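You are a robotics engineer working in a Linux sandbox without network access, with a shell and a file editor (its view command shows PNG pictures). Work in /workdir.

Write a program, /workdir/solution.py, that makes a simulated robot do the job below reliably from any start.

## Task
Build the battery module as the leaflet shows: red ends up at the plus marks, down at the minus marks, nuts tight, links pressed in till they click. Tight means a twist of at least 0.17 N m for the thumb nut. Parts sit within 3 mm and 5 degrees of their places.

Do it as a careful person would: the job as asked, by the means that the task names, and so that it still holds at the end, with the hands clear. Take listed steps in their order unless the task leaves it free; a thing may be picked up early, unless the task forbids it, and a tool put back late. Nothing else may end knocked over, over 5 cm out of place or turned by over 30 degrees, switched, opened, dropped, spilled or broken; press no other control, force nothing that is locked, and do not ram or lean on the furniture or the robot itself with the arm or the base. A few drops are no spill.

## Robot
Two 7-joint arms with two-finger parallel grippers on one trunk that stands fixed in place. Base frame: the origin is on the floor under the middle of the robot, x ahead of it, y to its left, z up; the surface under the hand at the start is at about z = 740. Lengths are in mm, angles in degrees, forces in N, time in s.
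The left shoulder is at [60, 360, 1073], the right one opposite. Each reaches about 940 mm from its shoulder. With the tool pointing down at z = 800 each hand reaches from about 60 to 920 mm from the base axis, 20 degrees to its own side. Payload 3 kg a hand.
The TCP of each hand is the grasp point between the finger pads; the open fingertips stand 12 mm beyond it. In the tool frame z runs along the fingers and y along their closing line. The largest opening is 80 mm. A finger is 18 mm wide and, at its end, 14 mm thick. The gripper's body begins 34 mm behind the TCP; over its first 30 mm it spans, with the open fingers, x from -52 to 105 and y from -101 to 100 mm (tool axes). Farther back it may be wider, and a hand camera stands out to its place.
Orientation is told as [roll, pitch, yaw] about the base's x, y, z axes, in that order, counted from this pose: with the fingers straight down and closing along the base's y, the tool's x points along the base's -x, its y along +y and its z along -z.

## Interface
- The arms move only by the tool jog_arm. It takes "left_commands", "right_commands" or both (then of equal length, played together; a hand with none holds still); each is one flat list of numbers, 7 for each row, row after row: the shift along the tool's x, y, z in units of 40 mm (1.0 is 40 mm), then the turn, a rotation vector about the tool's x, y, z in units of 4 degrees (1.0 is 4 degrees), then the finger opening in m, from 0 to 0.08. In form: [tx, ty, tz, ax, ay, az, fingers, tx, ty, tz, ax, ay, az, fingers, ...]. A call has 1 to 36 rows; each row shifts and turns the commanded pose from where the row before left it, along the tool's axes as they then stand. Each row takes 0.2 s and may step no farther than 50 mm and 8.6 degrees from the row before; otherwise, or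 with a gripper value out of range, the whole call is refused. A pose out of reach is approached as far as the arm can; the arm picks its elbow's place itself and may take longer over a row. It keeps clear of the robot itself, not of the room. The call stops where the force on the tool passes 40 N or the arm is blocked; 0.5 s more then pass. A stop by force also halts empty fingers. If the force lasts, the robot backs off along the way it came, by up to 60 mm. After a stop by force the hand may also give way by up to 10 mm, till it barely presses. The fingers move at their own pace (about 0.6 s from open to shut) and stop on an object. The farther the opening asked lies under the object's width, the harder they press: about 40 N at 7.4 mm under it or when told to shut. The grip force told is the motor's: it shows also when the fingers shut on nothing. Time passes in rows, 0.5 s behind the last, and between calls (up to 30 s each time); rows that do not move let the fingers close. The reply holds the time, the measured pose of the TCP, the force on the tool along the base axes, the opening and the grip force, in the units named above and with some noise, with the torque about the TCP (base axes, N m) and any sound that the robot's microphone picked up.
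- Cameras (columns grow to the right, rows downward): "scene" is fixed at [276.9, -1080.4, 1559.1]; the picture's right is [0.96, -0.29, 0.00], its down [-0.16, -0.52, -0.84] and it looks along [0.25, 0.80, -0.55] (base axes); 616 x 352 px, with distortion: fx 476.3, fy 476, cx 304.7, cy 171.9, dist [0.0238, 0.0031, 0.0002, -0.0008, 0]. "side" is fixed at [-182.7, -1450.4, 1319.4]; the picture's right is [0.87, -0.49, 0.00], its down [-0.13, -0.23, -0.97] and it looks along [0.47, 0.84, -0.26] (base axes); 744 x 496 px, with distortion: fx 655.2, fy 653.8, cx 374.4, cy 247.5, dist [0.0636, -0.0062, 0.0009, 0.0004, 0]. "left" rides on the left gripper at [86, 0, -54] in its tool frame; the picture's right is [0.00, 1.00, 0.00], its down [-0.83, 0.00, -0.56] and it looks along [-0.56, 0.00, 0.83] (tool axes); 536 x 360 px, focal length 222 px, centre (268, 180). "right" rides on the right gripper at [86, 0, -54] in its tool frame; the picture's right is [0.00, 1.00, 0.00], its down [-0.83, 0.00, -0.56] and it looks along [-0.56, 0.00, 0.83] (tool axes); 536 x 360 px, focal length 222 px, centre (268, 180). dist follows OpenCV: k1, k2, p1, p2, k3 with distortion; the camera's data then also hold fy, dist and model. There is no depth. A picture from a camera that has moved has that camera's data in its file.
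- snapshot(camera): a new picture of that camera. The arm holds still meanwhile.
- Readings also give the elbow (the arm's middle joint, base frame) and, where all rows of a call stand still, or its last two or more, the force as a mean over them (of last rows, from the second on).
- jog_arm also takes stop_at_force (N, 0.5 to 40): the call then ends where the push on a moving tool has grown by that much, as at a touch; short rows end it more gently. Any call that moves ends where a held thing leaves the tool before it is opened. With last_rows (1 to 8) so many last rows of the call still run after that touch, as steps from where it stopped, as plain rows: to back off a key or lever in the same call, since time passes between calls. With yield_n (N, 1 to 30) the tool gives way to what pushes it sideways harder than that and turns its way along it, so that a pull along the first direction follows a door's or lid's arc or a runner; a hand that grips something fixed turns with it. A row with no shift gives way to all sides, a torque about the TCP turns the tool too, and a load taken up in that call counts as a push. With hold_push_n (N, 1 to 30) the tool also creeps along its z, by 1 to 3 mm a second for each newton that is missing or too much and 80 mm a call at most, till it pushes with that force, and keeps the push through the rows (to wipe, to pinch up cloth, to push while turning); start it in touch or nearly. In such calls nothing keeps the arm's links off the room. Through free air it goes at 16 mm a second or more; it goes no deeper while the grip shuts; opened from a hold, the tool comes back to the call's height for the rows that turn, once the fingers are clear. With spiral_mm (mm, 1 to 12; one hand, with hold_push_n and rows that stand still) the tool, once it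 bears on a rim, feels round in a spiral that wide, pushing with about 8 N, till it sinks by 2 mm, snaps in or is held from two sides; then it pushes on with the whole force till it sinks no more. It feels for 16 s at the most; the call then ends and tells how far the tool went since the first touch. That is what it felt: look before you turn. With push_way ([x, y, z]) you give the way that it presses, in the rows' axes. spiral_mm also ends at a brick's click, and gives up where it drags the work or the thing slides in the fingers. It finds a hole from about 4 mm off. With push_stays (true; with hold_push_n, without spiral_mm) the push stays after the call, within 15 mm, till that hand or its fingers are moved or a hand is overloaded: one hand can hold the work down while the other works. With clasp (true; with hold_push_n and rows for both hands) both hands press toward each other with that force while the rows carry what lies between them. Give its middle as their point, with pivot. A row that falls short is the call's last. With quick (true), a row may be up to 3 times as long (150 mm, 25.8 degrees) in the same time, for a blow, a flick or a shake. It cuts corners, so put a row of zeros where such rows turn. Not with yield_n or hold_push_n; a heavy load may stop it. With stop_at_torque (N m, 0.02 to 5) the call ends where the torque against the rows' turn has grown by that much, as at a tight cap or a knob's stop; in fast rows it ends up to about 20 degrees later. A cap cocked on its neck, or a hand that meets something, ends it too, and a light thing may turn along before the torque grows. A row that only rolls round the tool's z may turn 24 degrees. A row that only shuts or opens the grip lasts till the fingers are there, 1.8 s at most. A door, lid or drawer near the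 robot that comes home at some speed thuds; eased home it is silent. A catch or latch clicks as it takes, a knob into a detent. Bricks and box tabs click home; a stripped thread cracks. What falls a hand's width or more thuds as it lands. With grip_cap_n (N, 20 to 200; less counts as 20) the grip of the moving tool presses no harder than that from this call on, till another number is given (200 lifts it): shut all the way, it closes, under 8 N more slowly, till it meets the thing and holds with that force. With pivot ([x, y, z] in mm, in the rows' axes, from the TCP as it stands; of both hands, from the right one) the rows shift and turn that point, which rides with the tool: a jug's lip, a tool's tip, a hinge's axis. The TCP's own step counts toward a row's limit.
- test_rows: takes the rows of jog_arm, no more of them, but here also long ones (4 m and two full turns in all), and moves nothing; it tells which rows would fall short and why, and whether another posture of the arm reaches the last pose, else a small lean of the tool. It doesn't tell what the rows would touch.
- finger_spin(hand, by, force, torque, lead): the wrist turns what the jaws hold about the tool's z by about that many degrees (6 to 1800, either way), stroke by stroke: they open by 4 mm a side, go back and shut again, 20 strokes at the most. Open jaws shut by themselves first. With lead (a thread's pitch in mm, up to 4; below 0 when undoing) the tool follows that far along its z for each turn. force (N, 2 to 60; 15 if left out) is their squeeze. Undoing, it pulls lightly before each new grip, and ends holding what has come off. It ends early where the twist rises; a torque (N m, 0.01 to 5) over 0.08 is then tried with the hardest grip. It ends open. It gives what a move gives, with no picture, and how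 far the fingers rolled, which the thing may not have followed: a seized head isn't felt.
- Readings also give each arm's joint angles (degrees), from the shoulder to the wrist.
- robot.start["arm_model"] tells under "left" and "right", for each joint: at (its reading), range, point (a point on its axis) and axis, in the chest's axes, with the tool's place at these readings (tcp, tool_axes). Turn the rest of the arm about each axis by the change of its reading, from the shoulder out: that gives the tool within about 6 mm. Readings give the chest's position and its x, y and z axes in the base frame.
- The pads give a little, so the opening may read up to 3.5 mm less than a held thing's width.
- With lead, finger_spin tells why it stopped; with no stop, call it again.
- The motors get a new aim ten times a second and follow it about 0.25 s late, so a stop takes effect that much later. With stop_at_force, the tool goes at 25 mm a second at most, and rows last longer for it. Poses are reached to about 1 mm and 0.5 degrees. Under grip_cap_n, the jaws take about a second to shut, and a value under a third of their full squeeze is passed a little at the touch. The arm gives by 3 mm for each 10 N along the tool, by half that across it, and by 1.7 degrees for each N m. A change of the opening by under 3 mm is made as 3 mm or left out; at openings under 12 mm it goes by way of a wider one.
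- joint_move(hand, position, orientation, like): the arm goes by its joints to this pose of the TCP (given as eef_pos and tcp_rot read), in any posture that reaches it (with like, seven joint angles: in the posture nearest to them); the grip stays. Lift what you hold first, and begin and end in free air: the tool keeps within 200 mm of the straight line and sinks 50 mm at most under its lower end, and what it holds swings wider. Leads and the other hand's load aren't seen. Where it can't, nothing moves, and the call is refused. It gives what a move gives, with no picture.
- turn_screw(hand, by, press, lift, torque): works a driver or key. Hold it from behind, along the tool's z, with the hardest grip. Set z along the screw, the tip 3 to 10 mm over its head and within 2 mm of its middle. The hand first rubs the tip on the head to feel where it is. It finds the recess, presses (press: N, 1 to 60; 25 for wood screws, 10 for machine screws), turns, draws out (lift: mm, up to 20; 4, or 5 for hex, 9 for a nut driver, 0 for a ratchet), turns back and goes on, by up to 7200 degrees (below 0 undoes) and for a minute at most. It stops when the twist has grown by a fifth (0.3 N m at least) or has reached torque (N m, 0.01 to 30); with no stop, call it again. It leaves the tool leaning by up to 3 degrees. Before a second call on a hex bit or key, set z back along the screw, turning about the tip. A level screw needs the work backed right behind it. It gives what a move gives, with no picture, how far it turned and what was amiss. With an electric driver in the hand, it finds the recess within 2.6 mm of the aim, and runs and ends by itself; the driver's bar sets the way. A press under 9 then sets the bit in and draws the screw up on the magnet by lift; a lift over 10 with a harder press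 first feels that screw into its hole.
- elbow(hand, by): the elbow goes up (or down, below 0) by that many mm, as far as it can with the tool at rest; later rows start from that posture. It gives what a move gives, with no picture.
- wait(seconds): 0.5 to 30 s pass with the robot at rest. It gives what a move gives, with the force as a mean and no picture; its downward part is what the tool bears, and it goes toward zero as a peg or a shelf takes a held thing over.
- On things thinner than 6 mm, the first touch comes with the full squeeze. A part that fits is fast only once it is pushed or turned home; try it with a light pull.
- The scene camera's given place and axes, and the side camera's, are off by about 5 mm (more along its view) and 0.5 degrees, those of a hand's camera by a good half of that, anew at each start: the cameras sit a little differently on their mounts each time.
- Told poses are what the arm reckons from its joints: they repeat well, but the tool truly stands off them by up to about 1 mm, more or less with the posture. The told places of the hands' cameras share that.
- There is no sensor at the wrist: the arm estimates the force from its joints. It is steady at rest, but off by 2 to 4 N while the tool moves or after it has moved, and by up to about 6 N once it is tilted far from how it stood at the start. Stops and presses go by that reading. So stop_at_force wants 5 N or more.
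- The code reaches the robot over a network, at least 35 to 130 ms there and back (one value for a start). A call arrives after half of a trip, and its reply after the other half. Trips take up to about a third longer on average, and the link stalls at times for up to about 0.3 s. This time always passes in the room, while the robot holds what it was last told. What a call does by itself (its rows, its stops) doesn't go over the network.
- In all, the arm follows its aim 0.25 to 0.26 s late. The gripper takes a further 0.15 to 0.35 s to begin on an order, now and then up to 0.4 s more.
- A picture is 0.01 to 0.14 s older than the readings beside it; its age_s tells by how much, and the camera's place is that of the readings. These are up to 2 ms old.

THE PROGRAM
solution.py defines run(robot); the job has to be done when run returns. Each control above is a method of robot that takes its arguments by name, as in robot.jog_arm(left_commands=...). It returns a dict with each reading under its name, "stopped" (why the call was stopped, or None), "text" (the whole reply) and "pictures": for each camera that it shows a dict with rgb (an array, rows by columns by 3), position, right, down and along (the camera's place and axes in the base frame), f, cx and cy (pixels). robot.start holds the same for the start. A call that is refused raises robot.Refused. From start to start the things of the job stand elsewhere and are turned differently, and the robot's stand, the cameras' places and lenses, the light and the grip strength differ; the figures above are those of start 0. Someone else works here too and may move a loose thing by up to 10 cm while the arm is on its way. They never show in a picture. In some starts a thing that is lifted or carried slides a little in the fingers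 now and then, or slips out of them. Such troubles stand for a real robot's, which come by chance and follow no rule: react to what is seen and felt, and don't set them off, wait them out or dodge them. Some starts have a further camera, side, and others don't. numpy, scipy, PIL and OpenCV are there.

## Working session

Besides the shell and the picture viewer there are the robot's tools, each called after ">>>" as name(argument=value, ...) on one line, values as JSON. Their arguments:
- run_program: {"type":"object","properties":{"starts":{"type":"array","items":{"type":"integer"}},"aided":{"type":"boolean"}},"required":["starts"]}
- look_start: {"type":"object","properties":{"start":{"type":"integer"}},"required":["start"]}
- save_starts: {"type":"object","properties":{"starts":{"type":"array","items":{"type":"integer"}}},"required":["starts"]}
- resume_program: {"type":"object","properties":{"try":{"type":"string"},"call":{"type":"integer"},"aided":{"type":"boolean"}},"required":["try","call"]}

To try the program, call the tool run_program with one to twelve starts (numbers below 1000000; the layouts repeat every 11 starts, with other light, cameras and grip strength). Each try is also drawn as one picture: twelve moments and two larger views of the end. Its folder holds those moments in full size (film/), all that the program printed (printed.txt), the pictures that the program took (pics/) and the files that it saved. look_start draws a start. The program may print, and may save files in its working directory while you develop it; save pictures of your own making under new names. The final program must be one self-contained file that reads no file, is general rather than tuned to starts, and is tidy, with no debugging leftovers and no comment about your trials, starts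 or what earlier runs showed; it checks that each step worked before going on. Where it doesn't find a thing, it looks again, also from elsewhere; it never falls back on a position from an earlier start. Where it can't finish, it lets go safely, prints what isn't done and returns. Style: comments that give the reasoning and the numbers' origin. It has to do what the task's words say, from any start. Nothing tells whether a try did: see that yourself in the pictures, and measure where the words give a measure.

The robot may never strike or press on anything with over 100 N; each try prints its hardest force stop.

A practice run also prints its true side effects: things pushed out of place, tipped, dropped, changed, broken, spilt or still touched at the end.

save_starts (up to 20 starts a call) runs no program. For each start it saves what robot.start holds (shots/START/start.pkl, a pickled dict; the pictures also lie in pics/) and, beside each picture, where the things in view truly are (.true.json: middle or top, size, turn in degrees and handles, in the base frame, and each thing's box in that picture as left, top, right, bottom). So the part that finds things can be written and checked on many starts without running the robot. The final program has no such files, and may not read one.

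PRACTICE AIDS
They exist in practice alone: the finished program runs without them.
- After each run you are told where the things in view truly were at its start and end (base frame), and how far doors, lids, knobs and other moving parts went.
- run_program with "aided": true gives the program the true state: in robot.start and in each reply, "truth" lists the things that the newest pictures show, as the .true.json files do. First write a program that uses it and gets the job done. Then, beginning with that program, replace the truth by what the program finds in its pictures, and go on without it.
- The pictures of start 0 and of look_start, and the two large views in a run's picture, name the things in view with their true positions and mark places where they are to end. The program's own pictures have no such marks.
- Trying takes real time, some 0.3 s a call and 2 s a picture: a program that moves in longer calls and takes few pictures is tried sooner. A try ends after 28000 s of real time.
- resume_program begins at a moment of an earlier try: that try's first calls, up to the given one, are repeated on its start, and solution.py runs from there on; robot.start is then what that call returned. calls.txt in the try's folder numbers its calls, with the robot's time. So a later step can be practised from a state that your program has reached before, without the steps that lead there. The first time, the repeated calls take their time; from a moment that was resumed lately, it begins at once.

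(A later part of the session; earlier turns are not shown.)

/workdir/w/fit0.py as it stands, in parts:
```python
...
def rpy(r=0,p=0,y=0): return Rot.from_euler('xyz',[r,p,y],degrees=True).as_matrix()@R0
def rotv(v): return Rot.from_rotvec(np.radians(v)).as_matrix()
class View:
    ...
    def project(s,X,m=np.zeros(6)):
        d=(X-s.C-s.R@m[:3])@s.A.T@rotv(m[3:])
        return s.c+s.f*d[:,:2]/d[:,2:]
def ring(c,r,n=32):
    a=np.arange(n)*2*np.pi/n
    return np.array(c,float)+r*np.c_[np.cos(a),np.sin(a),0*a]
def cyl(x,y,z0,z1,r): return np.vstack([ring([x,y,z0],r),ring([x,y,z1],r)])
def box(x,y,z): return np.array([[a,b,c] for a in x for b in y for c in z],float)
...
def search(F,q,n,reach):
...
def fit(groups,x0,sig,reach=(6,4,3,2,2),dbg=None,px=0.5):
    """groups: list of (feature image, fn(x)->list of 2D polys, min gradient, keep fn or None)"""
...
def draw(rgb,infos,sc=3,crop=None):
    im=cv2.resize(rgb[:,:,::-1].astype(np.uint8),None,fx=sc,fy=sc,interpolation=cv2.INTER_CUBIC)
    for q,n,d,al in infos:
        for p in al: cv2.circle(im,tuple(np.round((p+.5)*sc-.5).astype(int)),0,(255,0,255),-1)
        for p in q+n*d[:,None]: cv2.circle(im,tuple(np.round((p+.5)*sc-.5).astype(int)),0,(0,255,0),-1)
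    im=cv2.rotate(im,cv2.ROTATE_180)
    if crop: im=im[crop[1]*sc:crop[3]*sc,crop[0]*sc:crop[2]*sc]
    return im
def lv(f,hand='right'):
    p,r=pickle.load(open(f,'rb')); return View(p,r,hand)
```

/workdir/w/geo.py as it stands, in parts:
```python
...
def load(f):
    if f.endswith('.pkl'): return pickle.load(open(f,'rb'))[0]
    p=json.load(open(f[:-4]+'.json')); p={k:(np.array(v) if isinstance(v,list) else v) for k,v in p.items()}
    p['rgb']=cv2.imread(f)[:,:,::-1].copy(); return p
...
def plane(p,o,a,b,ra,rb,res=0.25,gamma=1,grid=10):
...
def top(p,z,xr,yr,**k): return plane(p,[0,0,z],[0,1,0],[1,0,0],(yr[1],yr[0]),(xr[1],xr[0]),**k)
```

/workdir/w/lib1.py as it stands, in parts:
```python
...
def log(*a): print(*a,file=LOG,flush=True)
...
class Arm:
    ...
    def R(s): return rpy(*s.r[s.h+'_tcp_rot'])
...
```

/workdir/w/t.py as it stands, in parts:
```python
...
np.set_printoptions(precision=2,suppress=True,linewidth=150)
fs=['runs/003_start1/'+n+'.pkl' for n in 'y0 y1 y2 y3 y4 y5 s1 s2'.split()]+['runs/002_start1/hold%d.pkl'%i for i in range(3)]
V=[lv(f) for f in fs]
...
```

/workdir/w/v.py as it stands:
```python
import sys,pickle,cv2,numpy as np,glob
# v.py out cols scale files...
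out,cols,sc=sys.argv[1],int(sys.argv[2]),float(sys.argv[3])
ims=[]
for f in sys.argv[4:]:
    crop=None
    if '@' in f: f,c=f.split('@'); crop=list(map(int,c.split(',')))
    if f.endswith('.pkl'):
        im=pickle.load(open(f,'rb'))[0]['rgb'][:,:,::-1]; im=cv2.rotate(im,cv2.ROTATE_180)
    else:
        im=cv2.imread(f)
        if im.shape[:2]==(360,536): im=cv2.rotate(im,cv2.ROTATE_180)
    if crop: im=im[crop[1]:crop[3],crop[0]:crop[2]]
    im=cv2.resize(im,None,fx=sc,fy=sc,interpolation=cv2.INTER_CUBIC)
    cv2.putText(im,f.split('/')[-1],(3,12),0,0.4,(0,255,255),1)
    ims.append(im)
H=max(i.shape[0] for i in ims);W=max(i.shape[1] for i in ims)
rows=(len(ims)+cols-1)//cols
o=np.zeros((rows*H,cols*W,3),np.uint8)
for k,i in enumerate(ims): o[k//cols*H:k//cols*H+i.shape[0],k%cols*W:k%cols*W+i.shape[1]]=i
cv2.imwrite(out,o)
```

View /workdir/w/o.png

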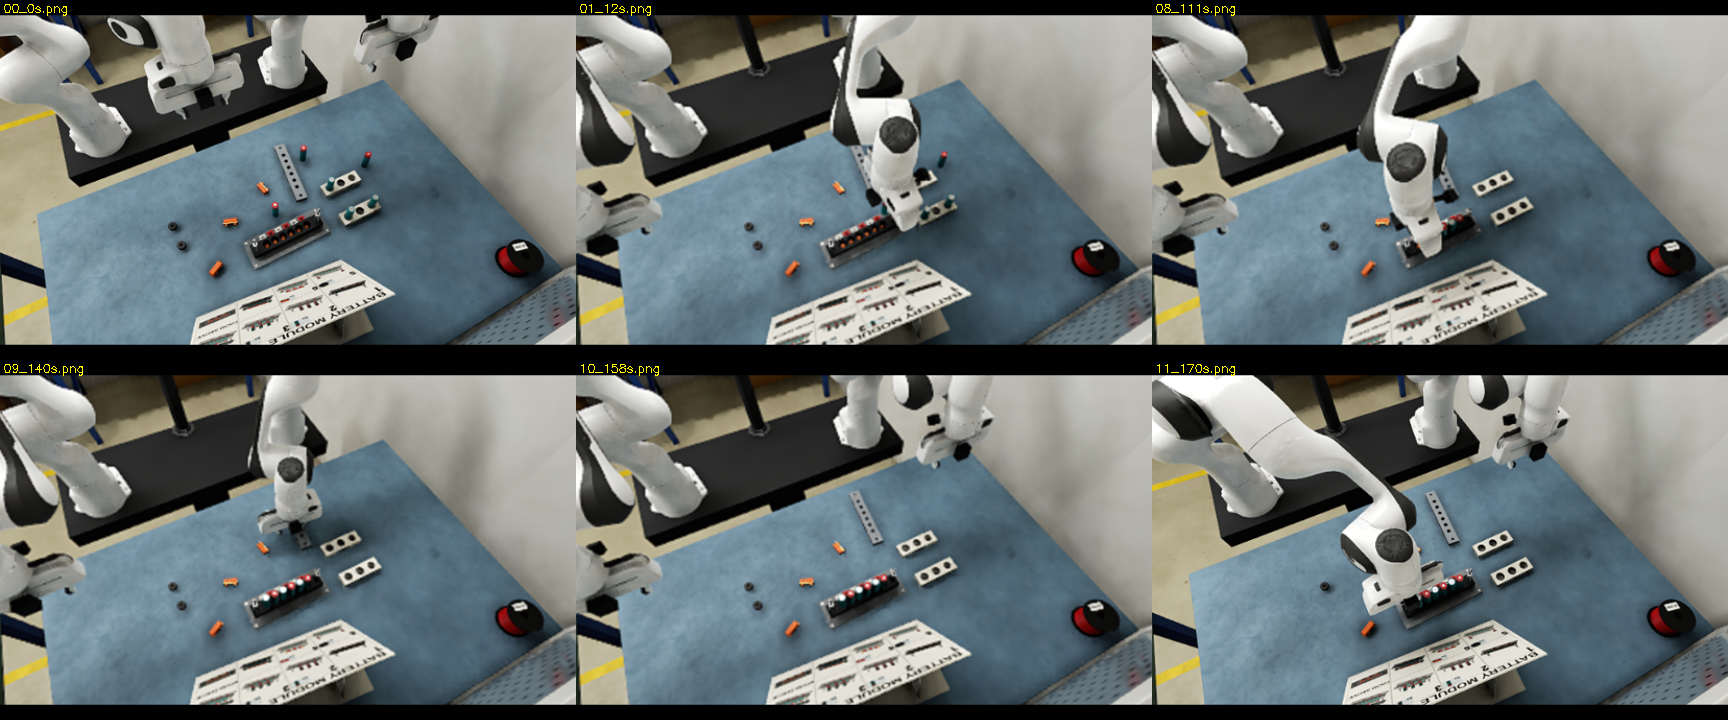

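```bash
cd /workdir; rm -f w/o.png; cat > w/t2.py <<'E'
import sys; sys.path.insert(0,'w')
from geo import *
p=load('runs/007_start12/fpre.pkl')
a=top(p,755,(330,600),(80,230),res=0.5)
b=cv2.resize(cv2.imread('runs/007_start12/pics/088_scene.png')[:200,200:400],None,fx=2.7,fy=2.7)
c=cv2.resize(cv2.imread('runs/007_start12/pics/092_scene.png')[:200,200:400],None,fx=2.7,fy=2.7)
cv2.imwrite('w/o.png',np.hstack([a,b,c]))
E
python3 w/t2.py
```

```text
(no output)
```

View /workdir/w/o.png

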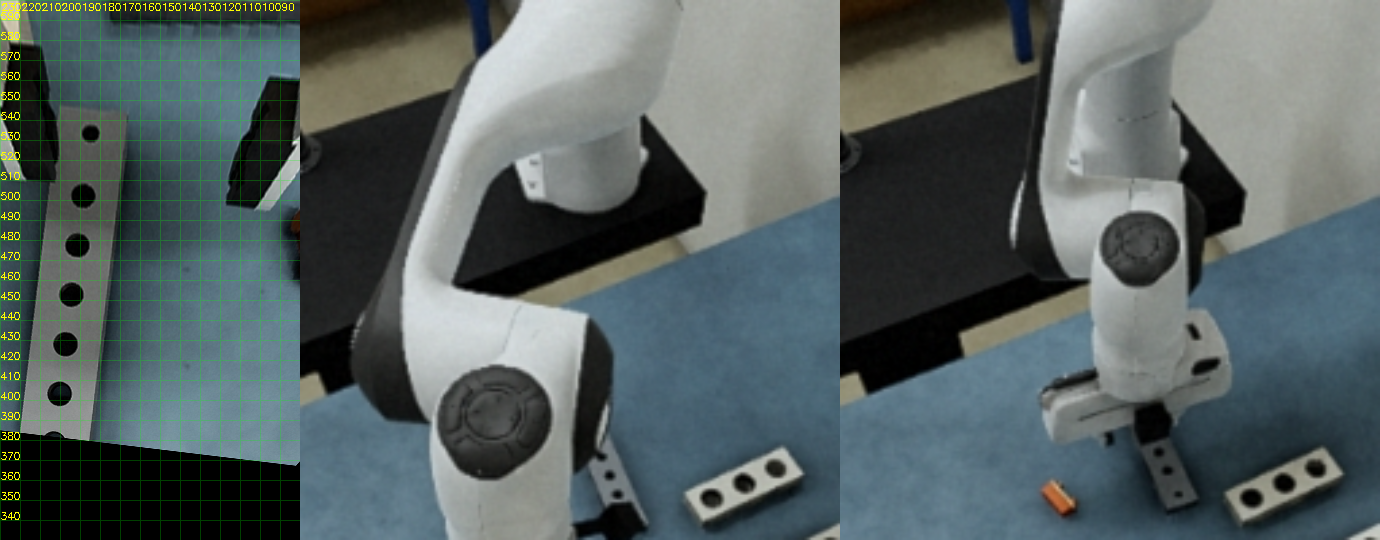

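```bash
cd /workdir
cat > w/t2.py <<'E'
import sys; sys.path.insert(0,'w')
from fit0 import *
np.set_printoptions(precision=2,suppress=True,linewidth=150)
m=np.array([1.5,-1.53,-1.9,-.51,.33,-.41])
import re
ws=[float(re.search(r' w ([\d.]+)',l)[1]) for l in list(open('runs/003_start1/printed.txt'))[2:7]]; print(ws)
V=[lv(f'runs/003_start1/f{g}.pkl') for g in (80,60,40,20)]
G=[]
for v,w in zip(V,ws):
  for sd in (1,-1):
    def fn(x,v=v,w=w,sd=sd): return [v.project(box([x[0],x[1]],[sd*(w/2+1),sd*(w/2+x[2])],[x[3],x[4]])@v.R.T+v.p,m+np.r_[0,x[5],0,0,0,0])]
    G.append((-v.rgb.mean(2),fn,8,lambda q,n,sd=sd:n[:,0]*sd>-.2))
x,s,md,info=fit(G,[-9,9,8,-6,12,0],[2,2,2,3,2,1],reach=(8,6,4,3,2,2))
print(x,s,md,[round(float(np.median(abs(i[2]))),2) for i in info])
cv2.imwrite('w/o.png',np.vstack([draw(V[k].rgb,info[2*k:2*k+2],4,(110,50,430,130)) for k in (0,3)]))
E
python3 w/t2.py
```

```text
[80.0, 60.0, 40.0, 19.9, 0.0]
[-10.82   9.15   9.08  -3.26  10.19   0.16] [0.23 0.18 0.08 0.12 0.15 0.02] 0.15417359941496317 [0.21, 0.2, 0.07, 0.17, 0.1, 0.18, 0.16, 0.45]
```

View /workdir/w/o.png

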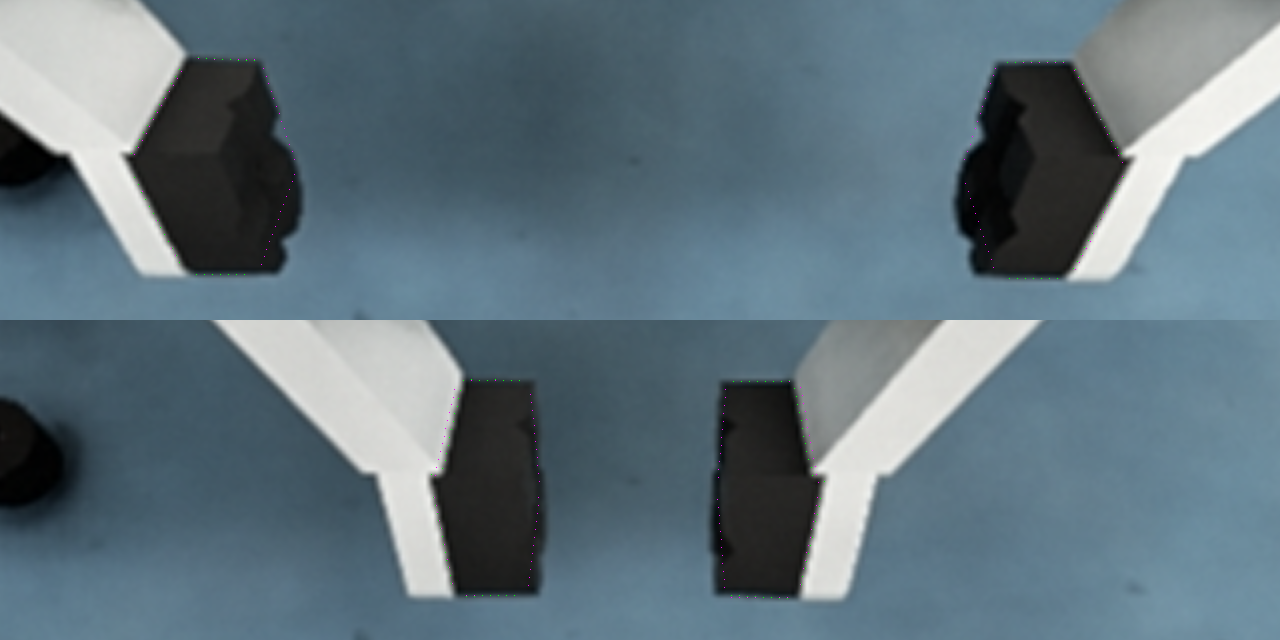

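```bash
cd /workdir; cat > w/t2.py <<'E'
import sys; sys.path.insert(0,'w')
from fit0 import *
np.set_printoptions(precision=2,suppress=True,linewidth=150)
m=np.array([1.5,-1.53,-1.9,-.51,.33,-.41])
ws=[80,60,40,19.9]
V=[lv(f'runs/003_start1/f{g}.pkl') for g in (80,60,40,20)]
def mk(v,w,par,mount):
  G=[]
  for sd in (1,-1):
    def f1(x,sd=sd): p=par(x); return [v.project(box([p[1]],[sd*(w/2+1),sd*(w/2+p[2])],[-4,p[4]])@v.R.T+v.p,mount(x))]
    def f2(x,sd=sd): p=par(x); return [v.project(box([p[0],8],[sd*(w/2+1),sd*(w/2+p[5])],[p[3]])@v.R.T+v.p,mount(x))]
    G.append((-v.rgb.mean(2),f1,8,lambda q,n,sd=sd:(n[:,0]*sd>.3)|(n[:,1]<-.95)))
    G.append((-v.rgb.mean(2),f2,8,lambda q,n,sd=sd:(n[:,0]*sd>.3)|(n[:,1]>.95)))
  return G
G=[]
for v,w in zip(V,ws): G+=mk(v,w,lambda x:x,lambda x:m+np.r_[0,x[6],0,0,0,0])
x,s,md,info=fit(G,[-9,9,9,-5,11,8,0],[2,2,2,3,2,2,1],reach=(4,3,2,2))
print(x,s,md,[round(float(np.median(abs(i[2]))),2) for i in info])
P=x
out=[]
for s in range(20):
    st=pickle.load(open(f'shots/{s}/start.pkl','rb'))
    for h in ('left','right'):
        v=View(st['pictures'][h],st,h)
        x,sg,md,info=fit(mk(v,80,lambda x:P,lambda x:x),np.zeros(6),[2,2,2,.3,.3,.3],reach=(14,10,6,4,3,2,2),px=.3)
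        out.append(np.r_[x,md])
out=np.array(out);print(out[:12],sg);print(np.median(out,0),out.mean(0),out.std(0),out[:,6].max(), np.linalg.norm(out[:,:3],axis=1))
E
python3 w/t2.py
```

```text
[-8.11  8.73  9.3  -4.7  10.54  7.94  0.17] [0.23 0.17 0.07 0.12 0.14 0.08 0.02] 0.0944809165996179 [0.15, 0.13, 0.17, 0.13, 0.05, 0.05, 0.11, 0.05, 0.09, 0.05, 0.1, 0.03, 0.04, 0.04, 0.21, 0.06]
[[-0.01 -3.66 -0.79  0.19  0.03  0.12  0.1 ]
 [ 1.34 -0.45 -1.58  0.13  0.08 -0.26  0.1 ]
 [ 1.15 -0.03 -1.87  0.21  0.09  0.13  0.08]
 [ 1.14 -0.71 -2.4  -0.17  0.05 -0.25  0.1 ]
 [ 1.65 -0.41  1.15  0.16  0.19  0.    0.14]
 [ 2.59 -0.54  0.99  0.13  0.1   0.06  0.12]
 [ 1.9  -1.41 -1.4  -0.16  0.12  0.15  0.15]
 [-0.05 -1.35 -3.31  0.01  0.26 -0.08  0.17]
 [ 1.02 -1.07  0.52  0.19  0.21  0.59  0.18]
 [ 0.27  2.72  1.43  0.19 -0.08 -0.09  0.07]
 [ 3.24 -1.93  0.06  0.07 -0.08 -0.24  0.07]
 [ 1.53  2.81 -1.24  0.18  0.14  0.09  0.11]] [0.17 0.35 0.28 0.19 0.16 0.07]
[ 1.17 -0.2  -0.85  0.04  0.03  0.05  0.1 ] [ 0.78 -0.27 -0.37  0.05  0.01  0.02  0.11] [1.96 1.65 2.66 0.17 0.14 0.2  0.03] 0.1811354218365302 [3.74 2.12 2.19 2.75 2.05 2.83 2.75 3.57 1.56 3.09 3.77 3.43 2.97 4.28 4.12 5.58 5.66 6.4  0.75 3.58 0.55 5.89 2.5  2.98 3.61 1.79 1.02 4.48 5.12
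 5.47 4.33 6.07 3.36 5.18 3.55 3.03 2.17 3.23 3.24 5.63]
```

```bash
cd /workdir
cat > w/col.py <<'E'
import sys; sys.path.insert(0,'w')
from fit0 import *
import json,glob
np.set_printoptions(precision=2,suppress=True,linewidth=150)
P=[-8.11,8.73,9.3,-4.7,10.54,7.94]
exec(open('w/t2.py').read().split("def mk")[1].split("G=[]\nfor v,w")[0].join(["def mk",""]))
D={};mounts={}
for s in range(20):
    st=pickle.load(open(f'shots/{s}/start.pkl','rb'))
    th={}
    for f in glob.glob(f'shots/{s}/pics/*.true.json'):
        for t in json.load(open(f))['things']: th[(t['name'],tuple(t['centre']))]=t
    for h in ('left','right'):
        v=View(st['pictures'][h],st,h)
        m=fit(mk(v,80,lambda x:P,lambda x:x),np.zeros(6),[2,2,2,.3,.3,.3],reach=(14,10,6,4,3,2,2),px=.3)[0]
        im=cv2.GaussianBlur(v.rgb,(0,0),.7)
        def px(X):
            q=np.round(v.project(np.array(X,float).reshape(-1,3),m)).astype(int); ok=(q[:,0]>5)&(q[:,0]<530)&(q[:,1]>5)&(q[:,1]<235)
            return im[q[ok,1],q[ok,0]]
        T=px([[x,y,740] for x in range(380,900,10) for y in range(-450,500,10)]); t0=np.median(T,0)
        def add(k,c):
            for a in c: D.setdefault(k,[]).append(np.log((a+6)/(t0+6)))
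        add('table',T[::20]); D.setdefault('t0',[]).append(t0)
        for t in th.values():
            c=np.array(t['centre']);n=t['name']
            if n=='lithium cell':
                d=v.C-c; d[2]=0; d/=np.linalg.norm(d)
                add('teal',px(c+d*10+[0,0,0]))
                if t['tilt']==0: add('red',px(c+[0,0,35]+np.cross(d,[0,0,7.])));
                else: add('minus',px(c+[0,0,35]))
            if n=='cell link': add('link',px(c+[0,0,7]))
            if n=='thumb nut': add('nut',px(c+[7,0,8]))
            if n=='top frame': add('frame',px([c+rotv([0,0,t['yaw']])@[a,b,7.5] for a in (-80,0,80) for b in (-12,12)]))
            if n=='lithium cell' and t['tilt']==180: add('rack',px(c+[-14,21,-14]))
            if n=='leaflet': add('paper',px([c+rotv([0,0,t['yaw']])@[a,-96+5,-126] for a in (-150,0,150)]))
print(np.percentile(D.pop('t0'),[0,50,100],axis=0))
for k,a in D.items():
    a=np.array(a); f=np.c_[a[:,1],a[:,0]-a[:,1],a[:,2]-a[:,1]]
    print(k,len(a),'G',np.percentile(f[:,0],[3,15,50,85,97]),'R-G',np.percentile(f[:,1],[3,15,50,85,97]),'B-G',np.percentile(f[:,2],[3,15,50,85,97]))
E
python3 w/col.py
```

```text
[[ 75.25  94.84 106.85]
 [ 89.52 115.6  132.3 ]
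 [106.99 140.13 164.94]]
table 6345 G [-1.57 -0.32  0.    0.18  0.51] R-G [-0.07 -0.04 -0.02  0.2   0.3 ] B-G [-0.2  -0.11 -0.    0.02  0.03]
teal 192 G [-0.84 -0.7  -0.56 -0.39 -0.24] R-G [-1.8  -1.7  -1.5  -1.13 -0.42] B-G [-0.11 -0.09 -0.06 -0.03  0.  ]
minus 78 G [-0.    0.09  0.2   0.33  0.37] R-G [0.08 0.17 0.22 0.24 0.25] B-G [-0.21 -0.18 -0.16 -0.14 -0.11]
rack 97 G [-0.42 -0.07  0.46  0.58  0.64] R-G [-0.02  0.22  0.24  0.26  0.26] B-G [-0.22 -0.2  -0.19 -0.16  0.  ]
frame 193 G [0.02 0.2  0.3  0.37 0.43] R-G [0.12 0.18 0.2  0.21 0.22] B-G [-0.12 -0.11 -0.11 -0.09 -0.06]
link 92 G [-0.64 -0.35 -0.15 -0.05  0.04] R-G [0.71 0.89 0.97 1.03 1.11] B-G [-1.33 -1.25 -1.09 -0.74 -0.42]
nut 45 G [-1.8  -1.64 -1.37 -0.78 -0.18] R-G [-0.06 -0.05  0.    0.17  0.23] B-G [-0.14 -0.11 -0.01  0.03  0.04]
red 74 G [-1.01 -0.76 -0.47 -0.21  0.17] R-G [0.33 0.57 1.1  1.45 1.81] B-G [-0.18 -0.15 -0.11 -0.04 -0.01]
paper 20 G [0.27 0.37 0.46 0.53 0.56] R-G [0.22 0.23 0.25 0.26 0.27] B-G [-0.21 -0.19 -0.18 -0.17 -0.16]
```

```bash
cd /workdir
cat > w/t3.py <<'E'
import sys; sys.path.insert(0,'w')
from fit0 import *
np.set_printoptions(precision=2,suppress=True,linewidth=150)
m=np.array([1.5,-1.4,-1.9,-.51,.33,-.41]); d='runs/002_start1/'
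def rep(names,x,s,md): print(' '.join('%s=%.2f'%a for a in zip(names.split(),x)),'| md %.2f'%md)
ims=[]
# link
def link(x): return [box([-x[0],x[0]],[-x[1],x[1]],[x[2],x[3]]),box([-x[4],x[4]],[-x[5],x[5]],[x[6],x[7]]),cyl(13,0,-11.5,x[6],x[8]),cyl(-13,0,-11.5,x[6],x[8])]
G=[];V=[lv(d+n+'.pkl') for n in 'link_up0 link_up1 link0 link1 link2 link3'.split()]
for i,v in enumerate(V):
    def fn(x,v=v,i=i):
        R,p=(rotv([0,0,x[11]]),[x[9],x[10],751.5]) if i<2 else (rotv([0,0,x[15]])@rotv([x[16],0,0]),[x[12],x[13],x[14]])
        return [v.project(P@R.T+p,m) for P in link(x)]
    G.append((v.rgb[...,0]-v.rgb[...,2],fn,15,None))
x,s,md,info=fit(G,[21,7,-2,11.5,22,8,-5.5,-3,4.5,664,-170,-62,552,-82,748,-110,92],[1]*9+[2,2,2,2,2,1,2,1],reach=(6,4,3,2,2,2))
rep('hx hy hz0 hz1 px py pz0 pz1 pr x y yaw x y z yaw roll',x,s,md)
ims+=[draw(V[k].rgb,[info[k]],3,(208,90,328,210)) for k in (1,4)]
# nut
V=[lv(d+n+'.pkl') for n in 'nut0 link1 link2'.split()][:1]+[lv('runs/003_start1/f0.pkl')][:0]
G=[(-v.rgb[...,2],lambda x,v=v:[v.project(cyl(x[0],x[1],740,740+x[2],x[3]),m)],8,None) for v in V]
x,s,md,info=fit(G,[555,-235,16,12.3],[.4,.4,2,1]); rep('nut x y h r',x,s,md); ims.append(draw(V[0].rgb,info,3,(208,90,328,210)))
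# frame, studs
V=[lv('runs/003_start1/y%d.pkl'%i) for i in (4,5,6)]+[lv(d+'hold2.pkl')]
def W(x,P): return P@rotv([0,0,x[2]]).T+[x[0],x[1],0]
G=[(-v.rgb[...,1],lambda x,v=v:[v.project(W(x,ring([(k-2.5)*26,0,x[3]],x[4])),m) for k in range(6)]+[v.project(W(x,ring([k*x[5],0,x[3]],x[6])),m) for k in (1,-1)],15,None) for v in V]
x,s,md,info=fit(G,[472,162,-7,755,6.5,96,4.5],[1,1,1,1,1,2,1]); rep('frame x y yaw z r sy sr',x,s,md)
V=[lv(d+n+'.pkl') for n in 'hold0 hold1 leaf3 leaf4'.split()]+[lv('runs/003_start1/s%d.pkl'%i) for i in (0,1,2)]
sys.path.insert(0,'w'); import geo
def pic(v): return dict(rgb=v.rgb.astype(np.uint8),position=v.C+v.R@m[:3],f=v.f,cx=268,cy=180,**dict(zip(('right','down','along'),rotv(m[3:]).T@v.A)))
ims.append(geo.plane(pic(V[4]),[670,0,0],[0,1,0],[0,0,1],(-15,-75),(860,770),res=.25,gamma=.7))
ims.append(geo.top(pic(lv('runs/003_start1/y4.pkl')),765,(560,730),(160,400),res=.5,gamma=1.3)[:,:480])
H=360; ims=[np.pad(i,((0,H-i.shape[0]),(0,0),(0,0))) for i in ims]
cv2.imwrite('w/o.png',np.hstack(ims))
# leaflet
V=[lv(d+'leaf%d.pkl'%i) for i in range(6)]+[lv(d+'hold0.pkl')]
def face(x): return (box([0],[-x[3],x[3]],[0,x[4]])@rotv([0,x[5],0]).T)@rotv([0,0,x[2]]).T+[x[0],x[1],x[6]]
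G=[(v.rgb[...,0],lambda x,v=v:[v.project(face(x),m)],25,None) for v in V]
x,s,md,info=fit(G,[778,-52,-6,210,305,30,741],[5,5,2,3,10,5,2],reach=(14,10,8,6,4,3,2)); rep('leaf x y yaw hw len lean z',x,s,md)
cv2.imwrite('w/o2.png',draw(V[1].rgb,[info[1]],2))
E
python3 w/t3.py
```

```text
hx=19.65 hy=6.56 hz0=-2.00 hz1=10.33 px=21.50 py=8.28 pz0=-5.77 pz1=-2.82 pr=4.52 x=664.08 y=-170.59 yaw=-62.14 x=551.76 y=-82.21 z=747.29 yaw=-110.12 roll=93.05 | md 0.20
nut=555.27 x=-236.05 y=15.31 h=12.21 | md 0.12
frame=472.39 x=162.03 y=-7.23 yaw=755.07 z=5.51 r=97.90 sy=3.82 | md 0.16
leaf=778.58 x=-52.83 y=-5.71 yaw=210.55 hw=300.93 len=29.90 lean=744.28 | md 0.15
```

View /workdir/w/o.png

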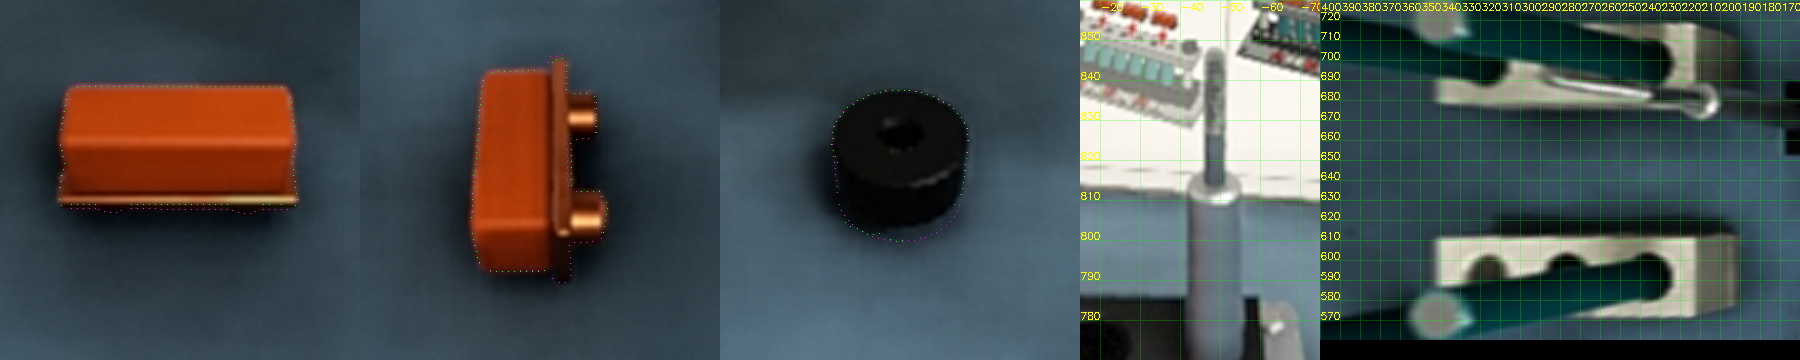

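```bash
cd /workdir
cat > w/t4.py <<'E'
import sys; sys.path.insert(0,'w')
from fit0 import *
import glob
np.set_printoptions(precision=2,suppress=True,linewidth=150)
for f in sorted(glob.glob('runs/005_start1/[po]*.pkl'))[::2]:
    p,r=pickle.load(open(f,'rb')); v=View(p,r,'left'); R=rpy(*r['left_tcp_rot'])
    print(f[-9:],r['left_eef_pos'],v.p-r['left_eef_pos'],np.degrees(Rot.from_matrix(v.R@R.T).as_rotvec()))
E
python3 w/t4.py
```

```text
/out0.pkl [670.0, 115.1, 931.0] [-0.79 -0.25 -0.19] [-0.04  0.06 -0.09]
/out2.pkl [669.7, 17.9, 929.6] [-0.54 -0.16 -0.16] [-0.05 -0.02 -0.09]
/out4.pkl [679.5, 106.5, 929.0] [-0.46  0.11 -0.04] [-0.01  0.03 -0.12]
over0.pkl [669.5, 114.5, 842.0] [-0.88  0.18 -0.42] [-0.02 -0.01 -0.14]
over2.pkl [670.0, 13.9, 843.0] [-0.74 -0.25 -0.55] [ 0.03  0.02 -0.07]
over4.pkl [680.1, 107.0, 842.4] [-0.81 -0.14  0.07] [-0.04 -0.04 -0.06]
/pre0.pkl [585.8, 52.5, 835.3] [-0.62 -0.08  0.17] [ 0.02 -0.04 -0.11]
/pre2.pkl [560.1, 399.1, 833.2] [-0.79 -0.2  -0.02] [-0.02 -0.06 -0.1 ]
/pre4.pkl [700.8, 243.1, 840.8] [-0.54 -0.3   0.24] [ 0.01 -0.   -0.09]
```

```bash
cd /workdir
f=runs/005_start1; python3 w/v.py w/o.png 5 3.2 $f/held1.pkl@213,50,323,200 $f/held5.pkl@213,50,323,200 $f/reddown.pkl@213,110,323,260 $f/fout.pkl@290,130,400,280 $f/over5.pkl@213,200,323,350; cat > w/t4.py <<'E'
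import sys; sys.path.insert(0,'w')
from fit0 import *
np.set_printoptions(precision=2,suppress=True,linewidth=150)
m=np.array([1.5,-1.4,-1.9,-.51,.33,-.41]); d='runs/003_start1/'
V=[lv(d+'y%d.pkl'%i) for i in range(7)]
G=[]
for v in V:
    n=v.rgb/np.array([85,110,130.]); r,g,b=n.transpose(2,0,1)
    G.append((100*(r-g),lambda x,v=v:[v.project(cyl(x[0],x[1],x[2],x[3],x[4]),m)],15,None))
    G.append((100*(g-r),lambda x,v=v:[v.project(ring([x[0],x[1],x[3]],x[5]),m)],15,None))
x,s,md,info=fit(G,[586,53,801,810,10.5,4.5],[1,1,2,1,1,1]); print(x,s,md)
E
python3 w/t4.py
```

```text
[585.99  52.64 795.56 809.07   9.15   3.83] [0.04 0.03 0.23 0.09 0.04 0.04] 0.1991866393754492
```

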